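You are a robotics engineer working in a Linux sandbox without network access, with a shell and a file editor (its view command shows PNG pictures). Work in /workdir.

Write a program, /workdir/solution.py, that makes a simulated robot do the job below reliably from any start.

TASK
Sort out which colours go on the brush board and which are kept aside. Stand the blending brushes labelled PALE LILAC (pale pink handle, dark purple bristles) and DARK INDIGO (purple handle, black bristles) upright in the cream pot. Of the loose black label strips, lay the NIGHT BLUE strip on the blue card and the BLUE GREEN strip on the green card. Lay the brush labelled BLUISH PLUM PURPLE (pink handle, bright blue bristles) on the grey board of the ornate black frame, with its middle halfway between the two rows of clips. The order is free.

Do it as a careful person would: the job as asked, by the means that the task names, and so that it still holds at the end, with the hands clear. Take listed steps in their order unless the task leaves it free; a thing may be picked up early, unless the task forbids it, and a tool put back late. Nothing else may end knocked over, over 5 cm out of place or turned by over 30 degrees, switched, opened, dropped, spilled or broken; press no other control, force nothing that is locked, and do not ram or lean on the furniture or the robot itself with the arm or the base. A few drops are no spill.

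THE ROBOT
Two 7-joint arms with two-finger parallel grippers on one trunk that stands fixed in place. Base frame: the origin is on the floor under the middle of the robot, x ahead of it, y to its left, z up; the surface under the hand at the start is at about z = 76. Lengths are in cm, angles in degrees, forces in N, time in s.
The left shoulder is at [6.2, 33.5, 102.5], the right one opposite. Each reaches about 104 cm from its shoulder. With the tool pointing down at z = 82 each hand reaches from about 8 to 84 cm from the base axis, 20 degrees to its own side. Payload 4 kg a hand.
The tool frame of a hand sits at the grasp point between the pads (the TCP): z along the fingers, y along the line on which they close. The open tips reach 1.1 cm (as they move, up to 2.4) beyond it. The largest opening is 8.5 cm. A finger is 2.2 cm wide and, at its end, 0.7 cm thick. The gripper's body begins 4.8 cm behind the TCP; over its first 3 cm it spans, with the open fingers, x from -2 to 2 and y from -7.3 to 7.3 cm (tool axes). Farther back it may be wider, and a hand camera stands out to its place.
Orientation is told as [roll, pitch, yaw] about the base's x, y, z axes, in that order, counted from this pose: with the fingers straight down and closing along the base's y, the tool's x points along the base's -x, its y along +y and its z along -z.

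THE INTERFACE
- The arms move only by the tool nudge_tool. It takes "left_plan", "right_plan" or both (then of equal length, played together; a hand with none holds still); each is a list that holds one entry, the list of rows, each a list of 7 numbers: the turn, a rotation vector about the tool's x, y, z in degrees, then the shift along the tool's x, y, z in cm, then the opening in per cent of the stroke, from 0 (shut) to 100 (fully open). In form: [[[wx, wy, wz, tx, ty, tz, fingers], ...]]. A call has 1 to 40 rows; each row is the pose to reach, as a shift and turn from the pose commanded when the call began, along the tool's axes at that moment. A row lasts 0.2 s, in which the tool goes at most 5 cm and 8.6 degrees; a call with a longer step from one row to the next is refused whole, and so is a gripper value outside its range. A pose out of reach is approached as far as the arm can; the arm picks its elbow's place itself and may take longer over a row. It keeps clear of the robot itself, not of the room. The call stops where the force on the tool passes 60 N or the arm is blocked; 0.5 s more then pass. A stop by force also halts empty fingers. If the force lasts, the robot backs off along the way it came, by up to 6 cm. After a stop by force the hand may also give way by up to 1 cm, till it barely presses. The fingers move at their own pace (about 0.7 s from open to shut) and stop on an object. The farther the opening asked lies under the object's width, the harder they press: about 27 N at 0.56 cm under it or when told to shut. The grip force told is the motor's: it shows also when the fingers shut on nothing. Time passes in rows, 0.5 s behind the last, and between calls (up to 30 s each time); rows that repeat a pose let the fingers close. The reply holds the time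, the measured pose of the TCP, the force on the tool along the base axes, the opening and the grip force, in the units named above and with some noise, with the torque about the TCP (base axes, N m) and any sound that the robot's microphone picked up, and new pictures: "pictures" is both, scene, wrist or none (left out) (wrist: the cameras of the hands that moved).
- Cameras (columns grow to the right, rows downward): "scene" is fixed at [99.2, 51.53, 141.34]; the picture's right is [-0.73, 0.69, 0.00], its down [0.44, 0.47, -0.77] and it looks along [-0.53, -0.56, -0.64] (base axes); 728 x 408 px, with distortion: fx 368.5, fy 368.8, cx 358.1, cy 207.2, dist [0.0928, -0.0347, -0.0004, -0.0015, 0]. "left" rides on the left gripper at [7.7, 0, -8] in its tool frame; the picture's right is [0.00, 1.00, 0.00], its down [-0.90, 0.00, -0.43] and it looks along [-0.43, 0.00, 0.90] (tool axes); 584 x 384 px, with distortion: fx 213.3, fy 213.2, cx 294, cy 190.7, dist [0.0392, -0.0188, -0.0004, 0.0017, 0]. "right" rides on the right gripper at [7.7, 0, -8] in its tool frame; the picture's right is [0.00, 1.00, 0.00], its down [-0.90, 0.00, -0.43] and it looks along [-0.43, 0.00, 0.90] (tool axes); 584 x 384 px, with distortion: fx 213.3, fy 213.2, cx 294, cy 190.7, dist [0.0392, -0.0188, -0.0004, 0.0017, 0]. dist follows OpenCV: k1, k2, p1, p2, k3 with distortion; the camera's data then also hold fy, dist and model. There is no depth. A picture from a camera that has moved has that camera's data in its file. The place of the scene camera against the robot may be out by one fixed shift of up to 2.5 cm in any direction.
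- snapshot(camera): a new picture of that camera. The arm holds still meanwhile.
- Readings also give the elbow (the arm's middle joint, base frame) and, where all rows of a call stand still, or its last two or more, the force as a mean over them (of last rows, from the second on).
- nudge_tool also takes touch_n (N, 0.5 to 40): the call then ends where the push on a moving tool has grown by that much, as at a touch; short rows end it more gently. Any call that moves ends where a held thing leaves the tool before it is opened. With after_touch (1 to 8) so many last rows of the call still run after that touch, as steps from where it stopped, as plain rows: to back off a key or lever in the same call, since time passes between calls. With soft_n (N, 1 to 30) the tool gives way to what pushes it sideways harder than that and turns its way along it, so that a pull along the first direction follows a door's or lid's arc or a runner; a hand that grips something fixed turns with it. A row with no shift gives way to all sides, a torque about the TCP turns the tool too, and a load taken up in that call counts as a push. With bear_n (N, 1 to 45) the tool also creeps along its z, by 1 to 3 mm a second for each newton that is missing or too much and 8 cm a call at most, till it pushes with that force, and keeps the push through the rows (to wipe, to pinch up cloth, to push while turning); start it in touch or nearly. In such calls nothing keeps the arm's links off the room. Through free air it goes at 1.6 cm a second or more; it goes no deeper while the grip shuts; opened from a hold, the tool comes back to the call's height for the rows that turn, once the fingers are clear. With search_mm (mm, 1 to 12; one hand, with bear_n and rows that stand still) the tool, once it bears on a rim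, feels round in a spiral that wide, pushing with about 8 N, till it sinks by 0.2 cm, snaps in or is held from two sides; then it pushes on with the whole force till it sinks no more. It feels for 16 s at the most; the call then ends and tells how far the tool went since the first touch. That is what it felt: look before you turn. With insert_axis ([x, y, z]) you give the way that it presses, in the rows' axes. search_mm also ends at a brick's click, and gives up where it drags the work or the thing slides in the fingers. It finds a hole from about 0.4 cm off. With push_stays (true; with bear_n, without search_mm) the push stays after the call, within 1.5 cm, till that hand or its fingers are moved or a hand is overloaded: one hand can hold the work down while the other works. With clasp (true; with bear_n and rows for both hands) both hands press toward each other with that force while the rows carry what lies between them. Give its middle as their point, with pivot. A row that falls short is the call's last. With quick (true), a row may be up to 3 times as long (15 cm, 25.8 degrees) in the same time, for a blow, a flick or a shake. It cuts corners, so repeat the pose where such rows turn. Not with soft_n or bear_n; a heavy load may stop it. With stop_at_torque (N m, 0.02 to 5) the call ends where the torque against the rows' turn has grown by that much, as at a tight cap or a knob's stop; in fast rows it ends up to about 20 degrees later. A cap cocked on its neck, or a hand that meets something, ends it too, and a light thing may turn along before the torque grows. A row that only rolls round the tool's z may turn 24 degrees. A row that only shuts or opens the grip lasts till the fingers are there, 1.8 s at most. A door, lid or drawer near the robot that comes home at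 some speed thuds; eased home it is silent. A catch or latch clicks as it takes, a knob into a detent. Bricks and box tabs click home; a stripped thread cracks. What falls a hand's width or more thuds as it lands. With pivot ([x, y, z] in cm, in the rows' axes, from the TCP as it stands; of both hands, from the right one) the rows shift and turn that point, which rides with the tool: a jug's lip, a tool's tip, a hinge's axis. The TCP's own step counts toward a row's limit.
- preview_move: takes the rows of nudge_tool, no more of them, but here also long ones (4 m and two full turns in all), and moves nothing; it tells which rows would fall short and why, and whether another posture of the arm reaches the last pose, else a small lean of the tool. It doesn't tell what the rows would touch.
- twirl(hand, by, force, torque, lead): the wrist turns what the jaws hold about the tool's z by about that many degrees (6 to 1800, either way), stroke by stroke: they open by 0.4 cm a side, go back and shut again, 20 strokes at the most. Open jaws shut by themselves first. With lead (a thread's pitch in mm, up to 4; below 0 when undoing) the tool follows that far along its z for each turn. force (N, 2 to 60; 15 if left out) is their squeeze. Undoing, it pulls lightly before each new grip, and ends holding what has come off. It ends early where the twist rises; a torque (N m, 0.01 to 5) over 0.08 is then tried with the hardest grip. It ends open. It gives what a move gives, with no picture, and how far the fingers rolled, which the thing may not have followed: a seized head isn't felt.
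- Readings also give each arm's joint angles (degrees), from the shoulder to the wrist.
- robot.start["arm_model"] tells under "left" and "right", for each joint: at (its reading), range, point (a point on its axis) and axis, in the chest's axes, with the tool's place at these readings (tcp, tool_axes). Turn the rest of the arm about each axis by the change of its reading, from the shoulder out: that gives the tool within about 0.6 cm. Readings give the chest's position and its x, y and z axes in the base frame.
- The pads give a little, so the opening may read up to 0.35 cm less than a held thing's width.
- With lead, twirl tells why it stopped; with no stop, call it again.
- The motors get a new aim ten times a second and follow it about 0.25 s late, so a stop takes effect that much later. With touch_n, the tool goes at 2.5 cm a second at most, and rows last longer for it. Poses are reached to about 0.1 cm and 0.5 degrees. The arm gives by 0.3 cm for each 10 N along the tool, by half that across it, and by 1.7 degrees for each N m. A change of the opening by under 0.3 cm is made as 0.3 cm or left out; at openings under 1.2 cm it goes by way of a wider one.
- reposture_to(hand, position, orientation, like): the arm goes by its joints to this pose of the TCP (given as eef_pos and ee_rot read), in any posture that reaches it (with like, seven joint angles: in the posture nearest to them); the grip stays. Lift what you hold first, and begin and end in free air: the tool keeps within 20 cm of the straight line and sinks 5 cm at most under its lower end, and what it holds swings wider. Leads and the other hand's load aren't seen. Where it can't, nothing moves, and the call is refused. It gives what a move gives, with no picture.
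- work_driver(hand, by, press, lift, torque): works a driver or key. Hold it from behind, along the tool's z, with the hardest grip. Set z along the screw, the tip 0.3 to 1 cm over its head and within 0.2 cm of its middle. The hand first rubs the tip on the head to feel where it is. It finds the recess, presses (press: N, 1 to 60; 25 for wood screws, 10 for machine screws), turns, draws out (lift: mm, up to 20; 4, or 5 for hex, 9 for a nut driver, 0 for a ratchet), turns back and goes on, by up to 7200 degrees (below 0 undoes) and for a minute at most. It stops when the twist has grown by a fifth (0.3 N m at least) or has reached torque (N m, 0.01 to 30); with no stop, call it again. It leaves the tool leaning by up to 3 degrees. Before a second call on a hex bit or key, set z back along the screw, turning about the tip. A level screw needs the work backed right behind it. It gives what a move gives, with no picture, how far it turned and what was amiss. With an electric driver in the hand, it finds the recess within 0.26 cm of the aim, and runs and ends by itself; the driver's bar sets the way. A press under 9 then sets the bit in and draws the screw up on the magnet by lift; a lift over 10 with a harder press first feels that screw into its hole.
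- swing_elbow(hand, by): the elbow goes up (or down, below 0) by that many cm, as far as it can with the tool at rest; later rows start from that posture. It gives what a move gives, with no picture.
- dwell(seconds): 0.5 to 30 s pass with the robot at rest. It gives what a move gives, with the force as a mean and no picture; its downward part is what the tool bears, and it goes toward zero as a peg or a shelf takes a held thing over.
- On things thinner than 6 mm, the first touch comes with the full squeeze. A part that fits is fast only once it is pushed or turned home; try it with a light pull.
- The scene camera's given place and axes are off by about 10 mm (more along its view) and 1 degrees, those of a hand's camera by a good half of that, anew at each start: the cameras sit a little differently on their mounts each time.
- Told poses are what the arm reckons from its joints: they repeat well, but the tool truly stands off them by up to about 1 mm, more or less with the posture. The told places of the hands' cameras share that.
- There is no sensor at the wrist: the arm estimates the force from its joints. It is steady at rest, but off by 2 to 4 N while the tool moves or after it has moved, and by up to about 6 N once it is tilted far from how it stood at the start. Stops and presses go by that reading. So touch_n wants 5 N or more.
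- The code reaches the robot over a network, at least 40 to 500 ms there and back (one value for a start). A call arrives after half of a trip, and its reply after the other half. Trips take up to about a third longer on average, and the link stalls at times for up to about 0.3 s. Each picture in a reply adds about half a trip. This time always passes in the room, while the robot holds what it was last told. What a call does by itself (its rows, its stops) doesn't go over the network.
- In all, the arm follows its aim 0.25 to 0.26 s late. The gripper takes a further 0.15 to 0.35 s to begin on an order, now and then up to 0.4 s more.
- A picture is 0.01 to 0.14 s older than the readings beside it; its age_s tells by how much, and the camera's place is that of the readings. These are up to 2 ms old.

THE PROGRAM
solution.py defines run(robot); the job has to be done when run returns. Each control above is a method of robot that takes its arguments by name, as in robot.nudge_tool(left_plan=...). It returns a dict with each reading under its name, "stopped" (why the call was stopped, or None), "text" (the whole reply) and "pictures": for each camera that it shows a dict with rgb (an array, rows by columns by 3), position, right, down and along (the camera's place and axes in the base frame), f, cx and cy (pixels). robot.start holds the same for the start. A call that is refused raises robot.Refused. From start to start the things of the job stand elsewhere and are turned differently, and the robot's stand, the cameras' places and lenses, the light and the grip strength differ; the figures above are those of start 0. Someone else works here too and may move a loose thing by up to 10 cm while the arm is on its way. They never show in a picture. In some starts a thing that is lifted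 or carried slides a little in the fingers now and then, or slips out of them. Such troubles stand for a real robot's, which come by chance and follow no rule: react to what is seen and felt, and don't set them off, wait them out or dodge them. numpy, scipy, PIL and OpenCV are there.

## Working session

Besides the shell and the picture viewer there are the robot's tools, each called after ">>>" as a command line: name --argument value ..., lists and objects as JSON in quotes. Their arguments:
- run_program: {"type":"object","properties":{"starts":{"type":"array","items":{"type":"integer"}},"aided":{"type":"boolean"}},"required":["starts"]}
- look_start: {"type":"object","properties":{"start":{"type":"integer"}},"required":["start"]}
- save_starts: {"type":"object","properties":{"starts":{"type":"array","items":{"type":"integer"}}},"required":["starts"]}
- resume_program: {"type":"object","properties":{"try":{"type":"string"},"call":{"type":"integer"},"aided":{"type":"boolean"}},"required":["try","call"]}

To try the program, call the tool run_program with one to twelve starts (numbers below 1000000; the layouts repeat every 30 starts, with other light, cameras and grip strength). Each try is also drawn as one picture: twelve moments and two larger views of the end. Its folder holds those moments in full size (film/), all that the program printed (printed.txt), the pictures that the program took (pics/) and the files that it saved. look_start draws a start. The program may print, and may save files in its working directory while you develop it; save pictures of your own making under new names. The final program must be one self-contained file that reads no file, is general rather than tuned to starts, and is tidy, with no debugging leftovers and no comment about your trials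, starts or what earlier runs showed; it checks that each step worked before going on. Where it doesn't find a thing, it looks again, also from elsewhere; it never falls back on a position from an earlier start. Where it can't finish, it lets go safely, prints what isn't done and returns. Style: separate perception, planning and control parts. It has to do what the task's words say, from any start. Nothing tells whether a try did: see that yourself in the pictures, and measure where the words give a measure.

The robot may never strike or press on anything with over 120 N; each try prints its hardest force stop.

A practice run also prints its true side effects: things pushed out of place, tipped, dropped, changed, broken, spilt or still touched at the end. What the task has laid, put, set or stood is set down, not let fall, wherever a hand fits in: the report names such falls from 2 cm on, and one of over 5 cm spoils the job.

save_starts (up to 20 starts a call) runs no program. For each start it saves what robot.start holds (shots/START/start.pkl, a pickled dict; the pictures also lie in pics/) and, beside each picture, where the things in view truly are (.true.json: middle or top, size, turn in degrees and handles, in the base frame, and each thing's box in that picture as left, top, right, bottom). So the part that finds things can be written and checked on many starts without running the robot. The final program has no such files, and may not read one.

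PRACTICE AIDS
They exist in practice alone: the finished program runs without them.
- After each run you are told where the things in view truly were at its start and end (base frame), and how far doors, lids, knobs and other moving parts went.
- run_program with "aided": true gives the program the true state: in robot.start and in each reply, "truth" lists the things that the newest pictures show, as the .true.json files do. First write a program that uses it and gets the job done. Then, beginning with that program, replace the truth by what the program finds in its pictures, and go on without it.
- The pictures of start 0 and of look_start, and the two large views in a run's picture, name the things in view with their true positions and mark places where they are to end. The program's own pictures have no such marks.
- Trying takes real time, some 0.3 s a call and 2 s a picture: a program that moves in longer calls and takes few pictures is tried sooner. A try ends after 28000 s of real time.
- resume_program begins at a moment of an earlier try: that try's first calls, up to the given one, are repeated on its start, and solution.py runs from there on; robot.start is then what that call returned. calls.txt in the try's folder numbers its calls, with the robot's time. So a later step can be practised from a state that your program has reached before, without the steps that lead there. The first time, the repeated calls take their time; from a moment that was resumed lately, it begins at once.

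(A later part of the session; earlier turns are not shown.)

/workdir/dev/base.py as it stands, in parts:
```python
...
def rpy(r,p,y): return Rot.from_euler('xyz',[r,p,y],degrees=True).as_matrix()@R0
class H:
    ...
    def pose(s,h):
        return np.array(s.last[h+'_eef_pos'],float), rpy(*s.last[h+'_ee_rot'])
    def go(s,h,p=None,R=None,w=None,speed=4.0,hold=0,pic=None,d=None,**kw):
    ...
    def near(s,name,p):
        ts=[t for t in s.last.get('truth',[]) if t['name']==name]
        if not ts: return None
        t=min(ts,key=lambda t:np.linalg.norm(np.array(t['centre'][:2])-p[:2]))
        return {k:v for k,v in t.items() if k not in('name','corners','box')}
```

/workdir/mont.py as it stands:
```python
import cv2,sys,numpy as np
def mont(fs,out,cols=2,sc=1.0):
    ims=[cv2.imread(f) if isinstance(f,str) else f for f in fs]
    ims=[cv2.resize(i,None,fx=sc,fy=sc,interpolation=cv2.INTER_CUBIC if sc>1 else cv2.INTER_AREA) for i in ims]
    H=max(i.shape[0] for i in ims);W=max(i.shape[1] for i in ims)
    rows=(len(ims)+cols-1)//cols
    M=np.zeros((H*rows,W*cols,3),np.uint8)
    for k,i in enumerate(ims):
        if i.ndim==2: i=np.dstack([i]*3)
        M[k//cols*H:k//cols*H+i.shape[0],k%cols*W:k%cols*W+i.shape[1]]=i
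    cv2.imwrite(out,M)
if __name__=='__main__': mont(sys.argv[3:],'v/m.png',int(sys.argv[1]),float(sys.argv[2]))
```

```bash
cd /workdir; head -10 runs/004_start0/printed.txt; ls runs/004_start0/pics/*.png | wc -l; python3 -c "
import cv2,glob
from mont import mont
fs=sorted(glob.glob('runs/004_start0/pics/*right.png'))[1:]
mont([cv2.imread(f)[130:330,200:390] for f in fs],'v/m.png',6,1.5)"
```

```text
go r [ 61.2 -30.6  82. ] -> [61.25, -30.59, 81.96] [-0.2, 0.2, -63.0] F [-0.4, -1.8, 0.5] w 2.05 0.1 None 
go r [ 61.2 -30.6  78.8] -> [61.21, -30.58, 78.77] [-0.1, 0.0, -63.0] F [2.3, -2.7, -0.8] w 2.05 0.0 None 
go r [ 61.2  -30.6   78.33] -> [61.26, -30.6, 78.39] [0.0, 0.0, -63.0] F [1.2, -2.7, 2.7] w 2.05 0.0 None 
go r [ 61.2  -30.6   78.33] -> [61.26, -30.59, 78.41] [0.0, 0.0, -63.0] F [1.0, -2.6, 3.4] w 1.08 0.9 None 
{'centre': [61.2, -30.6, 76.1], 'top_z': 76.1, 'own_corners': [[59.1, -27.5, 76.1], [62.5, -34.2, 76.1], [63.3, -33.7, 76.1], [59.9, -27.1, 76.1]], 'lies_open': 1.0}
go r [ 61.2  -30.6   78.33] -> [61.3, -30.57, 78.41] [0.1, 0.0, -63.0] F [2.0, -1.9, 2.9] w 0.78 0.0 None 
{'centre': [61.3, -30.6, 76.3], 'top_z': 76.6, 'own_corners': [[59.1, -27.6, 76.0], [62.8, -34.0, 76.0], [63.6, -33.5, 76.2], [59.8, -27.1, 76.0]], 'lies_open': 1.0}
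go r [ 61.2 -30.6  81. ] -> [61.25, -30.52, 81.01] [0.0, 0.0, -63.0] F [1.0, -3.4, -2.9] w 0.81 0.1 None 
{'centre': [61.2, -30.6, 76.3], 'top_z': 76.6, 'own_corners': [[59.0, -27.6, 76.0], [62.7, -34.0, 76.0], [63.4, -33.6, 76.2], [59.8, -27.2, 76.0]], 'lies_open': 1.0}
go r [ 35.5 -30.5  81. ] -> [35.51, -30.49, 80.99] [0.0, 0.0, -63.0] F [2.1, -1.7, 0.1] w 0.81 0.1 None 
15
```

View /workdir/v/m.png

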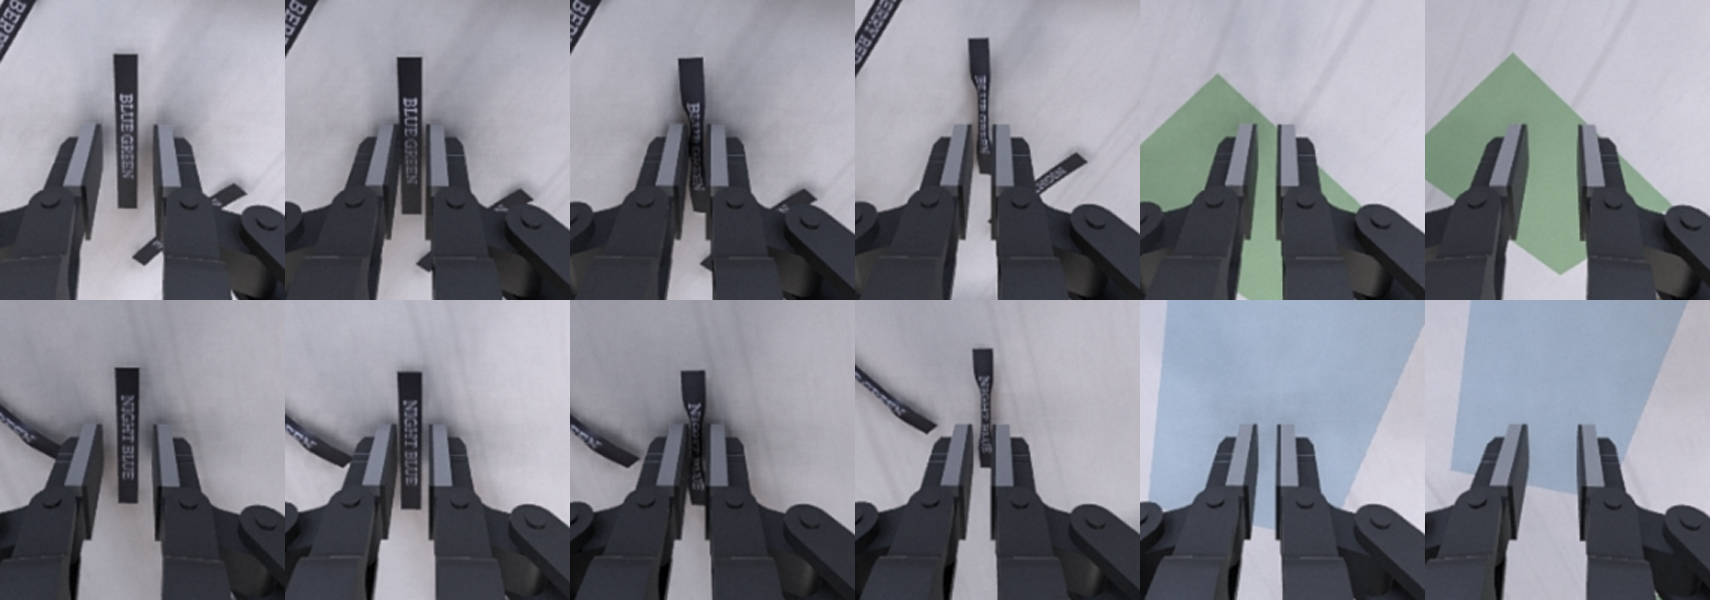

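```bash
cd /workdir; cat > dev/e2.py <<'E'
def run(robot):
    h=H(robot)
    for c,yaw,dst in [((65.8,-33.6),-106,(33.1,-11.1))]:
        c=np.array(c)
        h.go('right',[*c,82],rpy(0,0,yaw),w=2.0,hold=2)
        h.go('right',[*c,78.8],hold=2)
        h.go('right',[*c,78.33],hold=2,speed=0.2)
        for w in [0]:
            h.go('right',w=w,hold=4,pic='wrist'); print(h.near('label strip',c))
        h.go('right',[*c,81],hold=2,speed=1,pic='wrist'); print(h.near('label strip',c))
        h.go('right',[*dst,81],hold=2,speed=2,pic='wrist'); print(h.near('label strip',np.array(dst)))
        h.go('right',[*dst,78.55],hold=2,speed=0.5)
        h.go('right',w=3,hold=4,pic='wrist')
        h.go('right',[*dst,81],hold=2,speed=1,pic='wrist'); print(h.near('label strip',np.array(dst)))
        robot.dwell(seconds=10)
        h.go('right',[*dst,81],hold=2,speed=1,pic='wrist'); print(h.near('label strip',np.array(dst)))
    c=np.array([49.2,-28.7]); dst=np.array([37.7,-37.2])
    h.go('right',[*c,81],rpy(0,0,-12),w=2,hold=2)
    h.go('right',[*c,78.8],hold=2,pic='wrist')
    h.go('right',[*c,78.36],hold=2,speed=0.2,pic='wrist'); print(h.near('label strip',c))
    for k in range(1,4):
        q=c+(dst-c)*k/3
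        h.go('right',[*q,78.36],hold=2,speed=0.4,pic='wrist'); print(h.near('label strip',q),h.near('blank card',q))
    h.go('right',[*q,81],hold=2,speed=0.4,pic='wrist'); print(h.near('label strip',q))
E
cat dev/base.py dev/e2.py > solution.py
```

```text
(no output)
```

>>> run_program --starts '[0]' --aided true

```text
start 0: the program ran to its end; ended at 54 s after 18 calls; force stops 0; side effects: label light orange was pushed out of place; picture: runs/005_start0/film.png
truly, at the start (base frame, cm): blending brush middle [62.5, -2.9, 77.2], turned 9.0 degrees; brush pot middle [40.9, 18.0, 81.0], turned 133.0 degrees; blending brush middle [62.2, -17.9, 77.2], turned 4.0 degrees; label strip middle [65.8, -33.6, 76.1], its own corners [[66.3, -30.3, 76.3], [64.5, -36.6, 76.3], [65.3, -36.9, 76.3], [67.1, -30.6, 76.3]], 100% lying open; blank card middle [33.1, -11.1, 76.0], turned 151.0 degrees; label strip middle [61.2, -30.6, 76.1], its own corners [[59.1, -27.5, 76.1], [62.5, -34.2, 76.1], [63.3, -33.7, 76.1], [59.9, -27.1, 76.1]], 100% lying open; blank card middle [35.5, -30.5, 76.0], turned -109.0 degrees; blending brush middle [62.6, -12.3, 77.2], turned 1.0 degrees; board middle top [79.5, 19.0, 76.9], turned -90.0 degrees; label strip middle [49.2, -28.7, 76.0], its own corners [[49.5, -25.0, 76.1], [48.0, -32.2, 76.1], [48.9, -32.4, 76.1], [50.4, -25.2, 76.1]], 100% lying open; label strip middle [52.4, -30.2, 76.1], its own corners [[51.5, -26.8, 76.2], [52.4, -33.7, 76.2], [53.3, -33.6, 76.2], [52.4, -26.7, 76.2]], 100% lying open; label strip middle [51.0, -15.0, 76.0], its own corners [[49.7, -11.5, 76.1], [51.5, -18.8, 76.1], [52.3, -18.5, 76.1], [50.5, -11.3, 76.1]], 100% lying open; blending brush middle [67.2, 9.5, 78.1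], turned -1.0 degrees; label strip middle [55.2, -29.1, 76.1], its own corners [[55.3, -25.6, 76.2], [54.2, -32.5, 76.3], [55.1, -32.6, 76.3], [56.2, -25.7, 76.2]], 100% lying open; blending brush middle [67.9, 13.0, 78.1], turned 2.0 degrees; sixth lower clip tongue middle [70.4, 9.3, 77.6], turned to -0.0 degrees (shut 0.0, open 28.0)
truly, at the end (base frame, cm): blending brush middle [62.5, -2.9, 77.2], turned 9.0 degrees; brush pot middle [40.9, 18.0, 81.0], turned 133.0 degrees; blending brush middle [62.2, -17.9, 77.2], turned 4.0 degrees; label strip middle [33.1, -11.1, 76.2], its own corners [[33.6, -7.9, 76.1], [31.8, -14.1, 76.1], [32.6, -14.4, 76.1], [34.4, -8.2, 76.1]], 84% lying open; blank card middle [33.1, -11.1, 76.0], turned 151.0 degrees; label strip middle [61.2, -30.6, 76.1], its own corners [[59.1, -27.5, 76.1], [62.5, -34.2, 76.1], [63.3, -33.7, 76.1], [59.9, -27.1, 76.1]], 100% lying open; blank card middle [31.8, -30.2, 76.0], turned -117.0 degrees; blending brush middle [62.6, -12.3, 77.2], turned 1.0 degrees; board middle top [79.5, 19.0, 76.9], turned -90.0 degrees; label strip middle [37.5, -37.2, 76.0], its own corners [[38.3, -33.6, 76.1], [35.9, -40.5, 76.1], [36.7, -40.8, 76.1], [39.2, -33.9, 76.1]], 100% lying open; label strip middle [52.4, -30.2, 76.1], its own corners [[51.5, -26.8, 76.2], [52.4, -33.7, 76.2], [53.3, -33.6, 76.2], [52.4, -26.7, 76.2]], 100% lying open; loose clip tongue middle [53.0, -44.8, 77.1], turned to -0.0 degrees (shut 0.0, open 28.0); adhesive clip middle [53.1, -44.8, 76.5], turned -10.0 degrees; loose clip tongue middle [55.7, -41.7, 77.1], turned to -0.0 degrees (shut 0.0, open 28.0); clip tray middle [54.5, -45.0, 76.8], turned -90.0 degrees; adhesive clip middle [55.7, -41.8, 76.5], turned -78.0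 degrees
truly, parts that move: sixth lower clip tongue turns from 0 (shut) to 28 (open) degrees: -0 at the start, -0 to -0 on the way, -0 at the end; loose clip tongue turns from 0 (shut) to 28 (open) degrees: -0 at the start, -0 to -0 on the way, -0 at the end; next key slides from 0 (shut) to 3 (open) mm: -0 at the start, -0 to -0 on the way, -0 at the end; loose clip tongue turns from 0 (shut) to 28 (open) degrees: -0 at the start, -0 to -0 on the way, -0 at the end; loose clip tongue turns from 0 (shut) to 28 (open) degrees: -0 at the start, -0 to -0 on the way, -0 at the end; loose clip tongue turns from 0 (shut) to 28 (open) degrees: -0 at the start, -0 to -0 on the way, -0 at the end
 -1.8, -0.1] w 3.04 0.0 None 
go r [ 33.1 -11.1  81. ] -> [33.13, -11.05, 81.03] [0.1, -0.1, -106.0] F [1.3, -2.5, -0.5] w 3.04 0.2 None 
{'centre': [33.1, -11.1, 76.2], 'top_z': 76.6, 'own_corners': [[33.6, -7.9, 76.1], [31.8, -14.1, 76.1], [32.6, -14.4, 76.1], [34.4, -8.2, 76.1]], 'lies_open': 0.84}
go r [ 33.1 -11.1  81. ] -> [33.12, -11.05, 81.02] [0.1, -0.2, -106.0] F [1.3, -2.6, -0.4] w 3.04 0.1 None 
{'centre': [33.1, -11.1, 76.2], 'top_z': 76.6, 'own_corners': [[33.6, -7.9, 76.1], [31.8, -14.1, 76.1], [32.6, -14.4, 76.1], [34.4, -8.2, 76.1]], 'lies_open': 0.84}
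go r [ 49.2 -28.7  81. ] -> [49.23, -28.64, 80.95] [0.1, -0.1, -11.9] F [0.7, -1.4, -1.4] w 2.05 0.2 None 
go r [ 49.2 -28.7  78.8] -> [49.26, -28.66, 78.77] [0.1, -0.1, -11.9] F [1.2, -1.0, 1.2] w 2.05 0.0 None 
go r [ 49.2  -28.7   78.36] -> [49.26, -28.67, 78.47] [0.1, -0.1, -11.9] F [1.5, -3.2, 2.7] w 2.05 0.1 None 
{'centre': [49.2, -28.7, 76.0], 'top_z': 76.1, 'own_corners': [[49.5, -25.0, 76.1], [48.0, -32.2, 76.1], [48.9, -32.4, 76.1], [50.4, -25.2, 76.1]], 'lies_open': 1.0}
go r [ 45.37 -31.53  78.36] -> [45.37, -31.51, 78.47] [0.1, -0.1, -11.9] F [3.1, -1.5, 3.0] w 2.05 0.1 None 
{'centre': [45.3, -31.5, 76.0], 'top_z': 76.1, 'own_corners': [[45.6, -27.9, 76.1], [44.1, -35.0, 76.1], [45.0, -35.2, 76.1], [46.5, -28.1, 76.1]], 'lies_open': 1.0} {'centre': [35.5, -30.5, 76.0], 'size': [10.5, 14.8, 0.0], 'yaw': -109.0, 'tilt': 0, 'foot_top_z': [76.0, 76.0]}
go r [ 41.53 -34.37  78.36] -> [41.54, -34.3, 78.48] [0.1, -0.1, -11.9] F [3.6, -1.4, 2.1] w 2.05 0.2 None 
{'centre': [41.5, -34.3, 76.0], 'top_z': 76.2, 'own_corners': [[41.8, -30.7, 76.2], [40.3, -37.8, 76.1], [41.2, -38.0, 76.1], [42.7, -30.9, 76.2]], 'lies_open': 1.0} {'centre': [34.2, -30.5, 76.0], 'size': [10.5, 14.8, 0.0], 'yaw': -111.0, 'tilt': 0, 'foot_top_z': [76.0, 76.0]}
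go r [ 37.7  -37.2   78.36] -> [37.76, -37.19, 78.49] [0.1, -0.1, -11.9] F [2.1, -0.1, 2.1] w 2.05 0.0 None 
{'centre': [37.7, -37.2, 76.0], 'top_z': 76.2, 'own_corners': [[38.0, -33.6, 76.2], [36.5, -40.7, 76.1], [37.4, -40.9, 76.1], [38.9, -33.8, 76.2]], 'lies_open': 1.0} {'centre': [31.8, -30.2, 76.0], 'size': [10.5, 14.8, 0.0], 'yaw': -117.0, 'tilt': 0, 'foot_top_z': [76.0, 76.0]}
go r [ 37.7 -37.2  81. ] -> [37.74, -37.22, 80.95] [0.1, -0.1, -11.9] F [0.9, -1.7, -2.8] w 2.05 0.0 None 
{'centre': [37.5, -37.2, 76.0], 'top_z': 76.1, 'own_corners': [[38.3, -33.6, 76.1], [35.9, -40.5, 76.1], [36.7, -40.8, 76.1], [39.2, -33.9, 76.1]], 'lies_open': 1.0}
```

```bash
cd /workdir; d=$(ls -d runs/* | tail -1); cat $d/printed.txt; python3 -c "
import cv2,glob
from mont import mont
fs=sorted(glob.glob('$d/pics/*right.png'))[1:]
mont([cv2.imread(f)[130:330,200:390] for f in fs],'v/m.png',6,1.5)"
```

```text
go r [ 65.8 -33.6  82. ] -> [65.85, -33.59, 81.98] [0.1, -0.2, -106.0] F [0.1, -1.2, 0.7] w 2.05 0.1 None 
go r [ 65.8 -33.6  78.8] -> [65.83, -33.56, 78.8] [0.0, -0.2, -105.9] F [0.9, -2.2, -1.1] w 2.05 0.0 None 
go r [ 65.8  -33.6   78.33] -> [65.86, -33.56, 78.39] [0.1, -0.1, -106.0] F [1.8, -1.5, 2.9] w 2.05 0.1 None 
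go r [ 65.8  -33.6   78.33] -> [65.85, -33.54, 78.4] [0.1, -0.1, -106.0] F [0.8, -0.6, 3.7] w 0.12 27.8 None 
{'centre': [65.9, -33.6, 76.1], 'top_z': 76.5, 'own_corners': [[66.4, -30.4, 76.0], [64.6, -36.6, 76.1], [65.5, -36.9, 76.0], [67.3, -30.7, 76.0]], 'lies_open': 0.75}
go r [ 65.8 -33.6  81. ] -> [65.81, -33.51, 80.99] [0.1, -0.1, -106.0] F [1.2, -1.1, -1.4] w 0.12 26.7 None 
{'centre': [65.8, -33.6, 78.7], 'top_z': 79.1, 'own_corners': [[66.4, -30.4, 78.5], [64.5, -36.5, 78.6], [65.4, -36.8, 78.4], [67.3, -30.8, 78.6]], 'lies_open': 0.76}
go r [ 33.1 -11.1  81. ] -> [33.12, -11.11, 81.02] [0.1, -0.1, -106.0] F [3.5, -3.2, -0.9] w 0.12 27.1 None 
{'centre': [33.1, -11.2, 78.7], 'top_z': 79.1, 'own_corners': [[33.7, -8.0, 78.5], [31.8, -14.1, 78.6], [32.6, -14.4, 78.5], [34.6, -8.4, 78.6]], 'lies_open': 0.78}
go r [ 33.1  -11.1   78.55] -> [33.05, -11.06, 78.51] [0.1, -0.2, -106.0] F [2.2, -1.8, -0.1] w 0.12 26.3 None 
go r [ 33.1  -11.1   78.55] -> [33.06, -11.06, 78.51] [0.1, -0.2, -106.0] F [2.2, -1.8, -0.1] w 3.04 0.0 None 
go r [ 33.1 -11.1  81. ] -> [33.13, -11.05, 81.03] [0.1, -0.1, -106.0] F [1.3, -2.5, -0.5] w 3.04 0.2 None 
{'centre': [33.1, -11.1, 76.2], 'top_z': 76.6, 'own_corners': [[33.6, -7.9, 76.1], [31.8, -14.1, 76.1], [32.6, -14.4, 76.1], [34.4, -8.2, 76.1]], 'lies_open': 0.84}
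go r [ 33.1 -11.1  81. ] -> [33.12, -11.05, 81.02] [0.1, -0.2, -106.0] F [1.3, -2.6, -0.4] w 3.04 0.1 None 
{'centre': [33.1, -11.1, 76.2], 'top_z': 76.6, 'own_corners': [[33.6, -7.9, 76.1], [31.8, -14.1, 76.1], [32.6, -14.4, 76.1], [34.4, -8.2, 76.1]], 'lies_open': 0.84}
go r [ 49.2 -28.7  81. ] -> [49.23, -28.64, 80.95] [0.1, -0.1, -11.9] F [0.7, -1.4, -1.4] w 2.05 0.2 None 
go r [ 49.2 -28.7  78.8] -> [49.26, -28.66, 78.77] [0.1, -0.1, -11.9] F [1.2, -1.0, 1.2] w 2.05 0.0 None 
go r [ 49.2  -28.7   78.36] -> [49.26, -28.67, 78.47] [0.1, -0.1, -11.9] F [1.5, -3.2, 2.7] w 2.05 0.1 None 
{'centre': [49.2, -28.7, 76.0], 'top_z': 76.1, 'own_corners': [[49.5, -25.0, 76.1], [48.0, -32.2, 76.1], [48.9, -32.4, 76.1], [50.4, -25.2, 76.1]], 'lies_open': 1.0}
go r [ 45.37 -31.53  78.36] -> [45.37, -31.51, 78.47] [0.1, -0.1, -11.9] F [3.1, -1.5, 3.0] w 2.05 0.1 None 
{'centre': [45.3, -31.5, 76.0], 'top_z': 76.1, 'own_corners': [[45.6, -27.9, 76.1], [44.1, -35.0, 76.1], [45.0, -35.2, 76.1], [46.5, -28.1, 76.1]], 'lies_open': 1.0} {'centre': [35.5, -30.5, 76.0], 'size': [10.5, 14.8, 0.0], 'yaw': -109.0, 'tilt': 0, 'foot_top_z': [76.0, 76.0]}
go r [ 41.53 -34.37  78.36] -> [41.54, -34.3, 78.48] [0.1, -0.1, -11.9] F [3.6, -1.4, 2.1] w 2.05 0.2 None 
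{'centre': [41.5, -34.3, 76.0], 'top_z': 76.2, 'own_corners': [[41.8, -30.7, 76.2], [40.3, -37.8, 76.1], [41.2, -38.0, 76.1], [42.7, -30.9, 76.2]], 'lies_open': 1.0} {'centre': [34.2, -30.5, 76.0], 'size': [10.5, 14.8, 0.0], 'yaw': -111.0, 'tilt': 0, 'foot_top_z': [76.0, 76.0]}
go r [ 37.7  -37.2   78.36] -> [37.76, -37.19, 78.49] [0.1, -0.1, -11.9] F [2.1, -0.1, 2.1] w 2.05 0.0 None 
{'centre': [37.7, -37.2, 76.0], 'top_z': 76.2, 'own_corners': [[38.0, -33.6, 76.2], [36.5, -40.7, 76.1], [37.4, -40.9, 76.1], [38.9, -33.8, 76.2]], 'lies_open': 1.0} {'centre': [31.8, -30.2, 76.0], 'size': [10.5, 14.8, 0.0], 'yaw': -117.0, 'tilt': 0, 'foot_top_z': [76.0, 76.0]}
go r [ 37.7 -37.2  81. ] -> [37.74, -37.22, 80.95] [0.1, -0.1, -11.9] F [0.9, -1.7, -2.8] w 2.05 0.0 None 
{'centre': [37.5, -37.2, 76.0], 'top_z': 76.1, 'own_corners': [[38.3, -33.6, 76.1], [35.9, -40.5, 76.1], [36.7, -40.8, 76.1], [39.2, -33.9, 76.1]], 'lies_open': 1.0}
```

View /workdir/v/m.png

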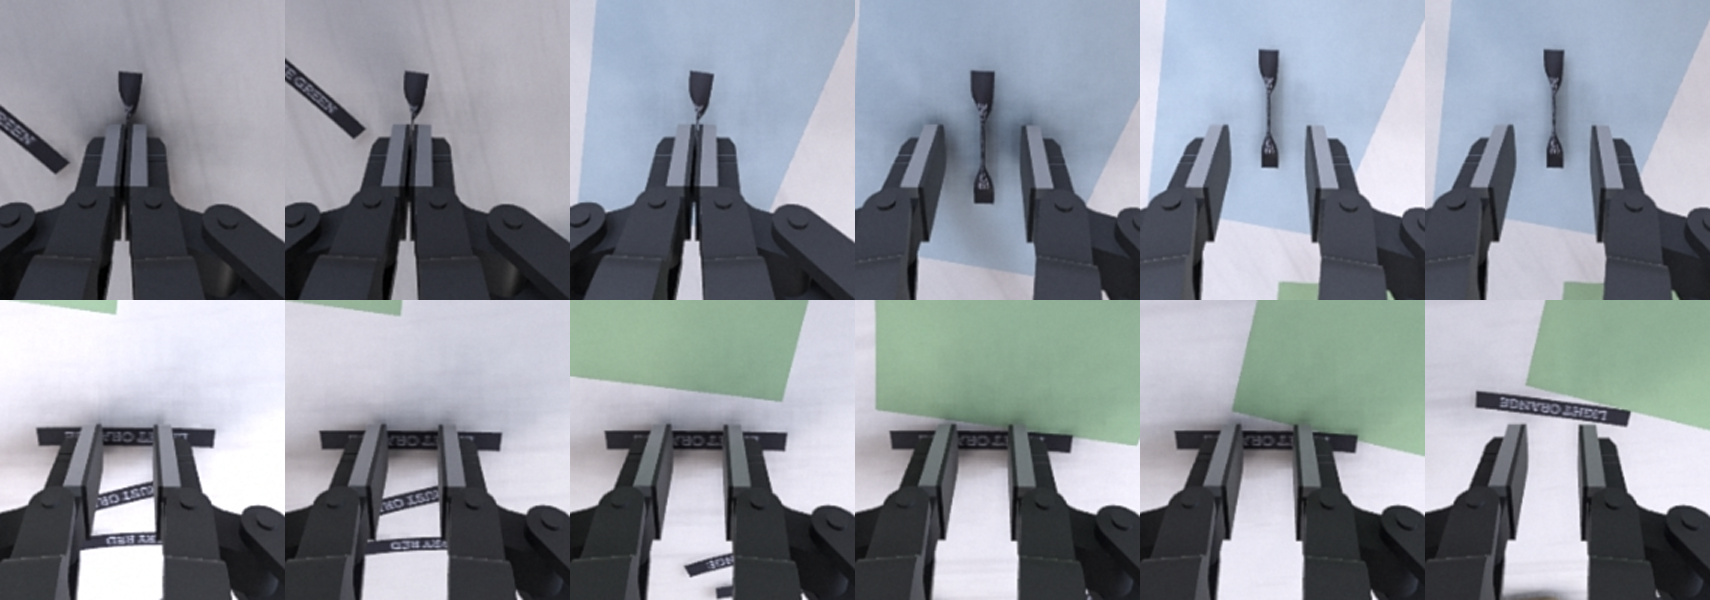

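```bash
cd /workdir; cat > dev/e2.py <<'E'
def run(robot):
    h=H(robot)
    for c,yaw,dst,L in [((65.8,-33.6),-16,(33.1,-11.1),6.55),((61.2,-30.62),27,(36.5,-33.5),7.45)]:
        c=np.array(c)
        h.go('right',[*c,81],rpy(0,0,yaw),w=L+0.7,hold=2)
        h.go('right',[*c,78.3],hold=2,pic='wrist')
        h.go('right',[*c,77.0],speed=0.1,touch_n=5)
        z=h.pose('right')[0][2]
        h.go('right',[*c,z-0.03],hold=2)
        for w in [L-0.1,L-0.45]:
            h.go('right',w=w,hold=4,pic='wrist',d=[0,0,0.12]); print(h.near('label strip',c))
        z=h.pose('right')[0][2]
        h.go('right',[*c,80],hold=2,speed=0.5,pic='wrist'); print(h.near('label strip',c))
        h.go('right',[*dst,80],hold=2,speed=2,pic='wrist'); print(h.near('label strip',np.array(dst)))
        h.go('right',[*dst,z+0.15],hold=2,speed=0.5)
        h.go('right',w=8.5,hold=4)
        h.go('right',[*dst,81],hold=2,speed=1,pic='wrist'); print(h.near('label strip',np.array(dst)))
E
cat dev/base.py dev/e2.py > solution.py
cat > show.sh <<'E'
d=$(ls -d runs/* | tail -1); cat $d/printed.txt; python3 -c "
import cv2,glob
from mont import mont
fs=sorted(glob.glob('$d/pics/*right.png'))[1:]
mont([cv2.imread(f)[160:310,180:410] for f in fs],'v/m.png',6,1.25)"
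E
```

```text
(no output)
```

>>> run_program --starts '[0]' --aided true

```text
start 0: the program ran to its end; ended at 50 s after 22 calls; force stops 0; side effects: none; picture: runs/006_start0/film.png
truly, at the start (base frame, cm): blending brush middle [62.5, -2.9, 77.2], turned 9.0 degrees; brush pot middle [40.9, 18.0, 81.0], turned 133.0 degrees; blending brush middle [62.2, -17.9, 77.2], turned 4.0 degrees; label strip middle [65.8, -33.6, 76.1], its own corners [[66.3, -30.3, 76.3], [64.5, -36.6, 76.3], [65.3, -36.9, 76.3], [67.1, -30.6, 76.3]], 100% lying open; blank card middle [33.1, -11.1, 76.0], turned 151.0 degrees; label strip middle [61.2, -30.6, 76.1], its own corners [[59.1, -27.5, 76.1], [62.5, -34.2, 76.1], [63.3, -33.7, 76.1], [59.9, -27.1, 76.1]], 100% lying open; blank card middle [35.5, -30.5, 76.0], turned -109.0 degrees; blending brush middle [62.6, -12.3, 77.2], turned 1.0 degrees; board middle top [79.5, 19.0, 76.9], turned -90.0 degrees; label strip middle [49.2, -28.7, 76.0], its own corners [[49.5, -25.0, 76.1], [48.0, -32.2, 76.1], [48.9, -32.4, 76.1], [50.4, -25.2, 76.1]], 100% lying open; label strip middle [52.4, -30.2, 76.1], its own corners [[51.5, -26.8, 76.2], [52.4, -33.7, 76.2], [53.3, -33.6, 76.2], [52.4, -26.7, 76.2]], 100% lying open; label strip middle [51.0, -15.0, 76.0], its own corners [[49.7, -11.5, 76.1], [51.5, -18.8, 76.1], [52.3, -18.5, 76.1], [50.5, -11.3, 76.1]], 100% lying open; blending brush middle [67.2, 9.5, 78.1], turned -1.0 degrees; label strip middle [55.2, -29.1, 76.1], its own corners [[55.3, -25.6, 76.2], [54.2, -32.5, 76.3], [55.1, -32.6, 76.3], [56.2, -25.7, 76.2]], 100% lying open; blending brush middle [67.9, 13.0, 78.1], turned 2.0 degrees; sixth lower clip tongue middle [70.4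, 9.3, 77.6], turned to -0.0 degrees (shut 0.0, open 28.0)
truly, at the end (base frame, cm): blending brush middle [62.5, -2.9, 77.2], turned 9.0 degrees; brush pot middle [40.9, 18.0, 81.0], turned 133.0 degrees; blending brush middle [62.2, -17.9, 77.2], turned 4.0 degrees; label strip middle [33.1, -11.1, 76.2], its own corners [[33.6, -7.8, 76.3], [31.8, -14.1, 76.3], [32.6, -14.4, 76.3], [34.4, -8.1, 76.3]], 100% lying open; blank card middle [33.1, -11.1, 76.0], turned 151.0 degrees; label strip middle [36.5, -33.5, 76.1], its own corners [[34.3, -30.4, 76.2], [37.8, -37.0, 76.2], [38.6, -36.6, 76.2], [35.2, -30.0, 76.2]], 100% lying open; blank card middle [35.5, -30.5, 76.0], turned -109.0 degrees; blending brush middle [62.6, -12.3, 77.2], turned 1.0 degrees; board middle top [79.5, 19.0, 76.9], turned -90.0 degrees; label strip middle [49.2, -28.7, 76.0], its own corners [[49.5, -25.0, 76.1], [48.0, -32.2, 76.1], [48.9, -32.4, 76.1], [50.4, -25.2, 76.1]], 100% lying open; label strip middle [52.4, -30.2, 76.1], its own corners [[51.5, -26.8, 76.2], [52.4, -33.7, 76.2], [53.3, -33.6, 76.2], [52.4, -26.7, 76.2]], 100% lying open; label strip middle [55.2, -29.1, 76.1], its own corners [[55.3, -25.6, 76.2], [54.2, -32.5, 76.3], [55.1, -32.6, 76.3], [56.2, -25.7, 76.2]], 100% lying open; loose clip tongue middle [53.0, -44.8, 77.1], turned to -0.0 degrees (shut 0.0, open 28.0); adhesive clip middle [53.1, -44.8, 76.5], turned -10.0 degrees; loose clip tongue middle [55.7, -41.7, 77.1], turned to -0.0 degrees (shut 0.0, open 28.0); adhesive clip middle [55.7, -41.8, 76.5], turned -78.0 degrees
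truly, parts that move: sixth lower clip tongue turns from 0 (shut) to 28 (open) degrees: -0 at the start, -0 to -0 on the way, -0 at the end; loose clip tongue turns from 0 (shut) to 28 (open) degrees: -0 at the start, -0 to -0 on the way, -0 at the end; next key slides from 0 (shut) to 3 (open) mm: -0 at the start, -0 to -0 on the way, -0 at the end; loose clip tongue turns from 0 (shut) to 28 (open) degrees: -0 at the start, -0 to -0 on the way, -0 at the end; loose clip tongue turns from 0 (shut) to 28 (open) degrees: -0 at the start, -0 to -0 on the way, -0 at the end; loose clip tongue turns from 0 (shut) to 28 (open) degrees: -0 at the start, -0 to -0 on the way, -0 at the end
.0}
go r [ 33.1  -11.1   78.04] -> [33.03, -11.12, 78.08] [0.0, -0.2, -16.0] F [1.1, -2.1, 0.9] w 5.89 0.0 None 
go r [ 33.1  -11.1   78.04] -> [33.04, -11.11, 78.08] [0.0, -0.2, -16.0] F [1.1, -2.1, 0.9] w 8.53 0.0 None 
go r [ 33.1 -11.1  81. ] -> [33.02, -11.12, 81.08] [0.0, -0.2, -16.0] F [1.0, -2.6, -1.2] w 8.53 0.0 None 
{'centre': [33.1, -11.1, 76.2], 'top_z': 76.3, 'own_corners': [[33.6, -7.8, 76.3], [31.8, -14.1, 76.3], [32.6, -14.4, 76.3], [34.4, -8.1, 76.3]], 'lies_open': 1.0}
go r [ 61.2  -30.62  81.  ] -> [61.17, -30.61, 81.02] [0.1, 0.0, 27.0] F [2.0, -1.1, -0.1] w 8.25 0.1 None 
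go r [ 61.2  -30.62  78.3 ] -> [61.18, -30.59, 78.34] [0.1, 0.0, 27.0] F [1.5, -2.1, 1.8] w 8.25 0.1 None 
go r [ 61.2  -30.62  77.  ] -> [61.21, -30.63, 77.17] [0.0, 0.0, 27.0] F [1.1, -2.8, 3.8] w 8.28 0.9 None 
go r [ 61.2  -30.62  77.14] -> [61.21, -30.64, 77.18] [0.0, 0.0, 27.0] F [2.2, -2.8, 0.7] w 8.25 0.4 None 
go r [ 61.2  -30.62  77.26] -> [61.22, -30.59, 77.47] [0.0, -0.1, 27.0] F [0.4, -2.9, 0.9] w 7.41 0.9 None 
{'centre': [61.2, -30.6, 76.7], 'top_z': 77.1, 'own_corners': [[59.2, -27.6, 76.2], [62.5, -34.0, 76.2], [63.3, -33.6, 76.2], [60.0, -27.2, 76.2]], 'lies_open': 1.0}
go r [ 61.2  -30.62  77.38] -> [61.25, -30.55, 77.64] [0.0, 0.0, 27.0] F [0.2, -3.0, 1.7] w 6.88 2.3 None 
{'centre': [61.2, -30.6, 77.0], 'top_z': 77.7, 'own_corners': [[59.3, -27.8, 76.2], [62.4, -33.8, 76.2], [63.2, -33.4, 76.2], [60.1, -27.4, 76.2]], 'lies_open': 1.0}
go r [ 61.2  -30.62  80.  ] -> [61.13, -30.6, 80.0] [0.0, -0.1, 27.0] F [1.7, -2.6, -2.2] w 6.79 0.2 None 
{'centre': [61.1, -30.6, 79.4], 'top_z': 80.1, 'own_corners': [[59.2, -27.9, 78.5], [62.2, -33.8, 78.5], [63.0, -33.4, 78.5], [60.0, -27.5, 78.5]], 'lies_open': 1.0}
go r [ 36.5 -33.5  80. ] -> [36.49, -33.49, 80.04] [0.0, -0.1, 27.0] F [3.2, -1.6, -1.8] w 6.79 0.0 None 
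{'centre': [36.5, -33.5, 79.4], 'top_z': 80.1, 'own_corners': [[34.6, -30.8, 78.5], [37.6, -36.7, 78.5], [38.4, -36.3, 78.5], [35.4, -30.3, 78.5]], 'lies_open': 1.0}
go r [ 36.5  -33.5   77.79] -> [36.44, -33.47, 77.83] [0.0, 0.0, 27.0] F [1.6, -2.2, 1.5] w 6.79 0.1 None 
go r [ 36.5  -33.5   77.79] -> [36.45, -33.48, 77.84] [0.0, 0.0, 27.0] F [1.6, -2.2, 1.5] w 8.49 0.1 None 
go r [ 36.5 -33.5  81. ] -> [36.43, -33.47, 81.05] [0.0, -0.1, 27.0] F [1.7, -0.7, -2.0] w 8.49 0.0 None 
{'centre': [36.5, -33.5, 76.1], 'top_z': 76.2, 'own_corners': [[34.3, -30.4, 76.2], [37.8, -37.0, 76.2], [38.6, -36.6, 76.2], [35.2, -30.0, 76.2]], 'lies_open': 1.0}
```

```bash
cd /workdir; sh show.sh
```

```text
go r [ 65.8 -33.6  81. ] -> [65.8, -33.56, 81.0] [0.1, -0.3, -15.9] F [0.0, -2.5, 0.5] w 7.25 0.1 None 
go r [ 65.8 -33.6  78.3] -> [65.84, -33.52, 78.29] [0.0, -0.1, -16.0] F [1.4, -2.3, -0.3] w 7.25 0.0 None 
go r [ 65.8 -33.6  77. ] -> [65.86, -33.58, 77.53] [0.0, -0.1, -16.0] F [1.1, -1.0, 2.8] w 7.25 0.1 stopped in row 10 (right hand): the force on the tool changed by as much as was asked; the commanded pose now lies on the row's line, as far along as the tool got {'stopped in row 10 (right hand)': "the force on the tool changed by as much as was asked; the commanded pose now lies on the row's line, as far along as the tool got"}
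go r [ 65.8 -33.6  77.5] -> [65.86, -33.57, 77.53] [0.0, -0.1, -16.0] F [1.0, -1.0, 2.4] w 7.25 0.5 None 
go r [ 65.8  -33.6   77.62] -> [65.84, -33.53, 77.76] [0.0, -0.2, -16.0] F [1.2, -2.9, 3.1] w 6.48 0.0 None 
{'centre': [65.9, -33.5, 76.9], 'top_z': 77.3, 'own_corners': [[66.3, -30.4, 76.4], [64.6, -36.4, 76.3], [65.4, -36.7, 76.3], [67.2, -30.6, 76.4]], 'lies_open': 1.0}
go r [ 65.8  -33.6   77.74] -> [65.79, -33.66, 77.89] [0.0, -0.2, -16.0] F [1.0, -3.0, 1.6] w 5.89 0.0 None 
{'centre': [65.8, -33.7, 77.2], 'top_z': 77.9, 'own_corners': [[66.2, -30.8, 76.4], [64.6, -36.3, 76.3], [65.5, -36.5, 76.3], [67.0, -31.0, 76.4]], 'lies_open': 1.0}
go r [ 65.8 -33.6  80. ] -> [65.76, -33.56, 80.0] [0.0, -0.2, -16.0] F [0.4, -2.6, -3.6] w 5.89 0.1 None 
{'centre': [65.8, -33.6, 79.3], 'top_z': 80.0, 'own_corners': [[66.1, -30.7, 78.5], [64.6, -36.2, 78.4], [65.4, -36.4, 78.4], [67.0, -30.9, 78.5]], 'lies_open': 1.0}
go r [ 33.1 -11.1  80. ] -> [33.06, -11.16, 80.08] [0.0, -0.2, -16.0] F [0.7, -2.7, 0.4] w 5.89 0.1 None 
{'centre': [33.1, -11.2, 79.4], 'top_z': 80.0, 'own_corners': [[33.4, -8.3, 78.6], [31.9, -13.8, 78.5], [32.7, -14.0, 78.5], [34.3, -8.5, 78.6]], 'lies_open': 1.0}
go r [ 33.1  -11.1   78.04] -> [33.03, -11.12, 78.08] [0.0, -0.2, -16.0] F [1.1, -2.1, 0.9] w 5.89 0.0 None 
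go r [ 33.1  -11.1   78.04] -> [33.04, -11.11, 78.08] [0.0, -0.2, -16.0] F [1.1, -2.1, 0.9] w 8.53 0.0 None 
go r [ 33.1 -11.1  81. ] -> [33.02, -11.12, 81.08] [0.0, -0.2, -16.0] F [1.0, -2.6, -1.2] w 8.53 0.0 None 
{'centre': [33.1, -11.1, 76.2], 'top_z': 76.3, 'own_corners': [[33.6, -7.8, 76.3], [31.8, -14.1, 76.3], [32.6, -14.4, 76.3], [34.4, -8.1, 76.3]], 'lies_open': 1.0}
go r [ 61.2  -30.62  81.  ] -> [61.17, -30.61, 81.02] [0.1, 0.0, 27.0] F [2.0, -1.1, -0.1] w 8.25 0.1 None 
go r [ 61.2  -30.62  78.3 ] -> [61.18, -30.59, 78.34] [0.1, 0.0, 27.0] F [1.5, -2.1, 1.8] w 8.25 0.1 None 
go r [ 61.2  -30.62  77.  ] -> [61.21, -30.63, 77.17] [0.0, 0.0, 27.0] F [1.1, -2.8, 3.8] w 8.28 0.9 None 
go r [ 61.2  -30.62  77.14] -> [61.21, -30.64, 77.18] [0.0, 0.0, 27.0] F [2.2, -2.8, 0.7] w 8.25 0.4 None 
go r [ 61.2  -30.62  77.26] -> [61.22, -30.59, 77.47] [0.0, -0.1, 27.0] F [0.4, -2.9, 0.9] w 7.41 0.9 None 
{'centre': [61.2, -30.6, 76.7], 'top_z': 77.1, 'own_corners': [[59.2, -27.6, 76.2], [62.5, -34.0, 76.2], [63.3, -33.6, 76.2], [60.0, -27.2, 76.2]], 'lies_open': 1.0}
go r [ 61.2  -30.62  77.38] -> [61.25, -30.55, 77.64] [0.0, 0.0, 27.0] F [0.2, -3.0, 1.7] w 6.88 2.3 None 
{'centre': [61.2, -30.6, 77.0], 'top_z': 77.7, 'own_corners': [[59.3, -27.8, 76.2], [62.4, -33.8, 76.2], [63.2, -33.4, 76.2], [60.1, -27.4, 76.2]], 'lies_open': 1.0}
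go r [ 61.2  -30.62  80.  ] -> [61.13, -30.6, 80.0] [0.0, -0.1, 27.0] F [1.7, -2.6, -2.2] w 6.79 0.2 None 
{'centre': [61.1, -30.6, 79.4], 'top_z': 80.1, 'own_corners': [[59.2, -27.9, 78.5], [62.2, -33.8, 78.5], [63.0, -33.4, 78.5], [60.0, -27.5, 78.5]], 'lies_open': 1.0}
go r [ 36.5 -33.5  80. ] -> [36.49, -33.49, 80.04] [0.0, -0.1, 27.0] F [3.2, -1.6, -1.8] w 6.79 0.0 None 
{'centre': [36.5, -33.5, 79.4], 'top_z': 80.1, 'own_corners': [[34.6, -30.8, 78.5], [37.6, -36.7, 78.5], [38.4, -36.3, 78.5], [35.4, -30.3, 78.5]], 'lies_open': 1.0}
go r [ 36.5  -33.5   77.79] -> [36.44, -33.47, 77.83] [0.0, 0.0, 27.0] F [1.6, -2.2, 1.5] w 6.79 0.1 None 
go r [ 36.5  -33.5   77.79] -> [36.45, -33.48, 77.84] [0.0, 0.0, 27.0] F [1.6, -2.2, 1.5] w 8.49 0.1 None 
go r [ 36.5 -33.5  81. ] -> [36.43, -33.47, 81.05] [0.0, -0.1, 27.0] F [1.7, -0.7, -2.0] w 8.49 0.0 None 
{'centre': [36.5, -33.5, 76.1], 'top_z': 76.2, 'own_corners': [[34.3, -30.4, 76.2], [37.8, -37.0, 76.2], [38.6, -36.6, 76.2], [35.2, -30.0, 76.2]], 'lies_open': 1.0}
```

View /workdir/v/m.png

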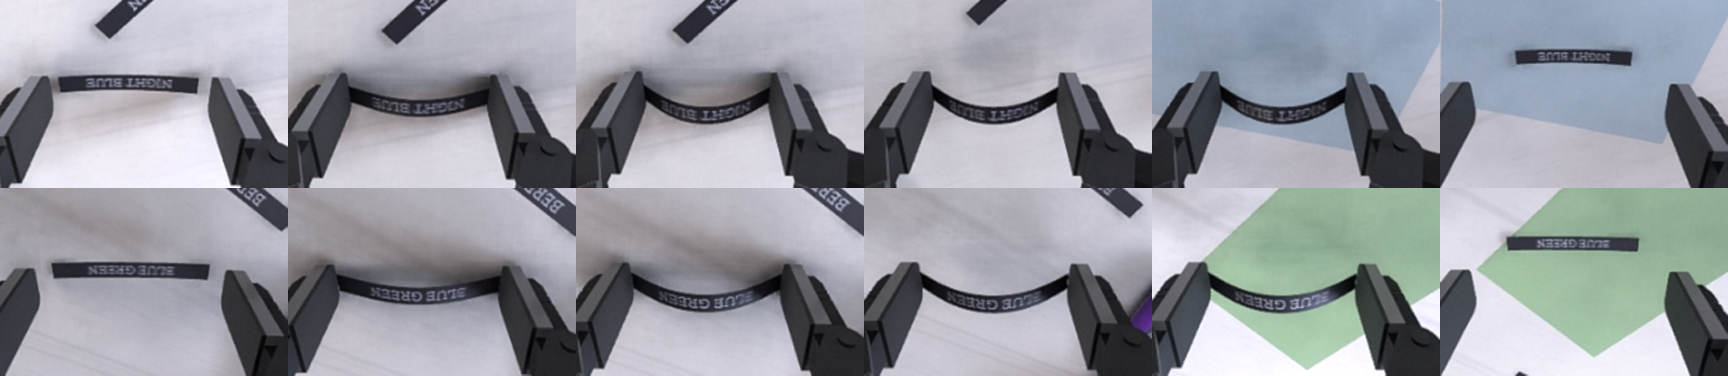

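```bash
cd /workdir; cat > dev/e3.py <<'E'
def run(robot):
    h=H(robot)
    h.go('right',[55,-14,88],rpy(0,0,-90))
    h.go('right',[57,-16,85],rpy(0,25,-179),pic='wrist')
    h.go('right',[57,-6,85],rpy(0,25,-179),pic='wrist')
    a=np.radians(4); c=np.array([62.2,-17.9])+2.2*np.array([np.cos(a),np.sin(a)])
    h.go('right',[*c,83],rpy(0,0,-176),w=2.0,hold=2,pic='wrist')
    h.go('right',[*c,78.55],speed=1,hold=2,pic='wrist')
    h.go('right',w=0,hold=3,pic='wrist'); print(h.near('blending brush',c))
    h.go('right',[*c,86],speed=1,hold=2,pic='wrist'); print(h.near('blending brush',c))
    h.go('right',[45,-12,95],rpy(0,0,-90),speed=2)
    h.go('left',[45,25,105],rpy(0,0,-90))
    h.go('right',[45,-3,97],rpy(0,90,-90),speed=2,pic='both'); print(h.near('blending brush',np.array([45,0])), h.last['right_joint angles'],h.last['right_elbow'])
    h.go('left',[53,10,96],rpy(0,80,-90),pic='wrist') if 0 else None
    h.go('left',[38,8,92],rpy(0,-45,-30),pic='both')
    h.go('left',[45,12,92],rpy(0,-45,-90),pic='wrist')
    h.go('left',[45,45,112],rpy(0,0,0))
    h.go('right',[40.9,18+3.3-1.9,99],rpy(0,75,-90),speed=2,pic='both'); print(h.near('blending brush',np.array([41,18])), h.last['right_joint angles'],h.last['right_elbow'])
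    h.go('right',d=[0,0,-9],speed=2)
    h.go('right',d=[0,0,-4],speed=0.25,touch_n=5,pic='both'); print(h.near('blending brush',np.array([41,18])))
    h.go('right',w=4,hold=6,pic='wrist'); print(h.near('blending brush',np.array([41,18])))
    h.go('right',d=[0,-10,6],speed=1,pic='both'); print(h.near('blending brush',np.array([41,18])))
E
cat dev/base.py dev/e3.py > solution.py
```

```text
(no output)
```

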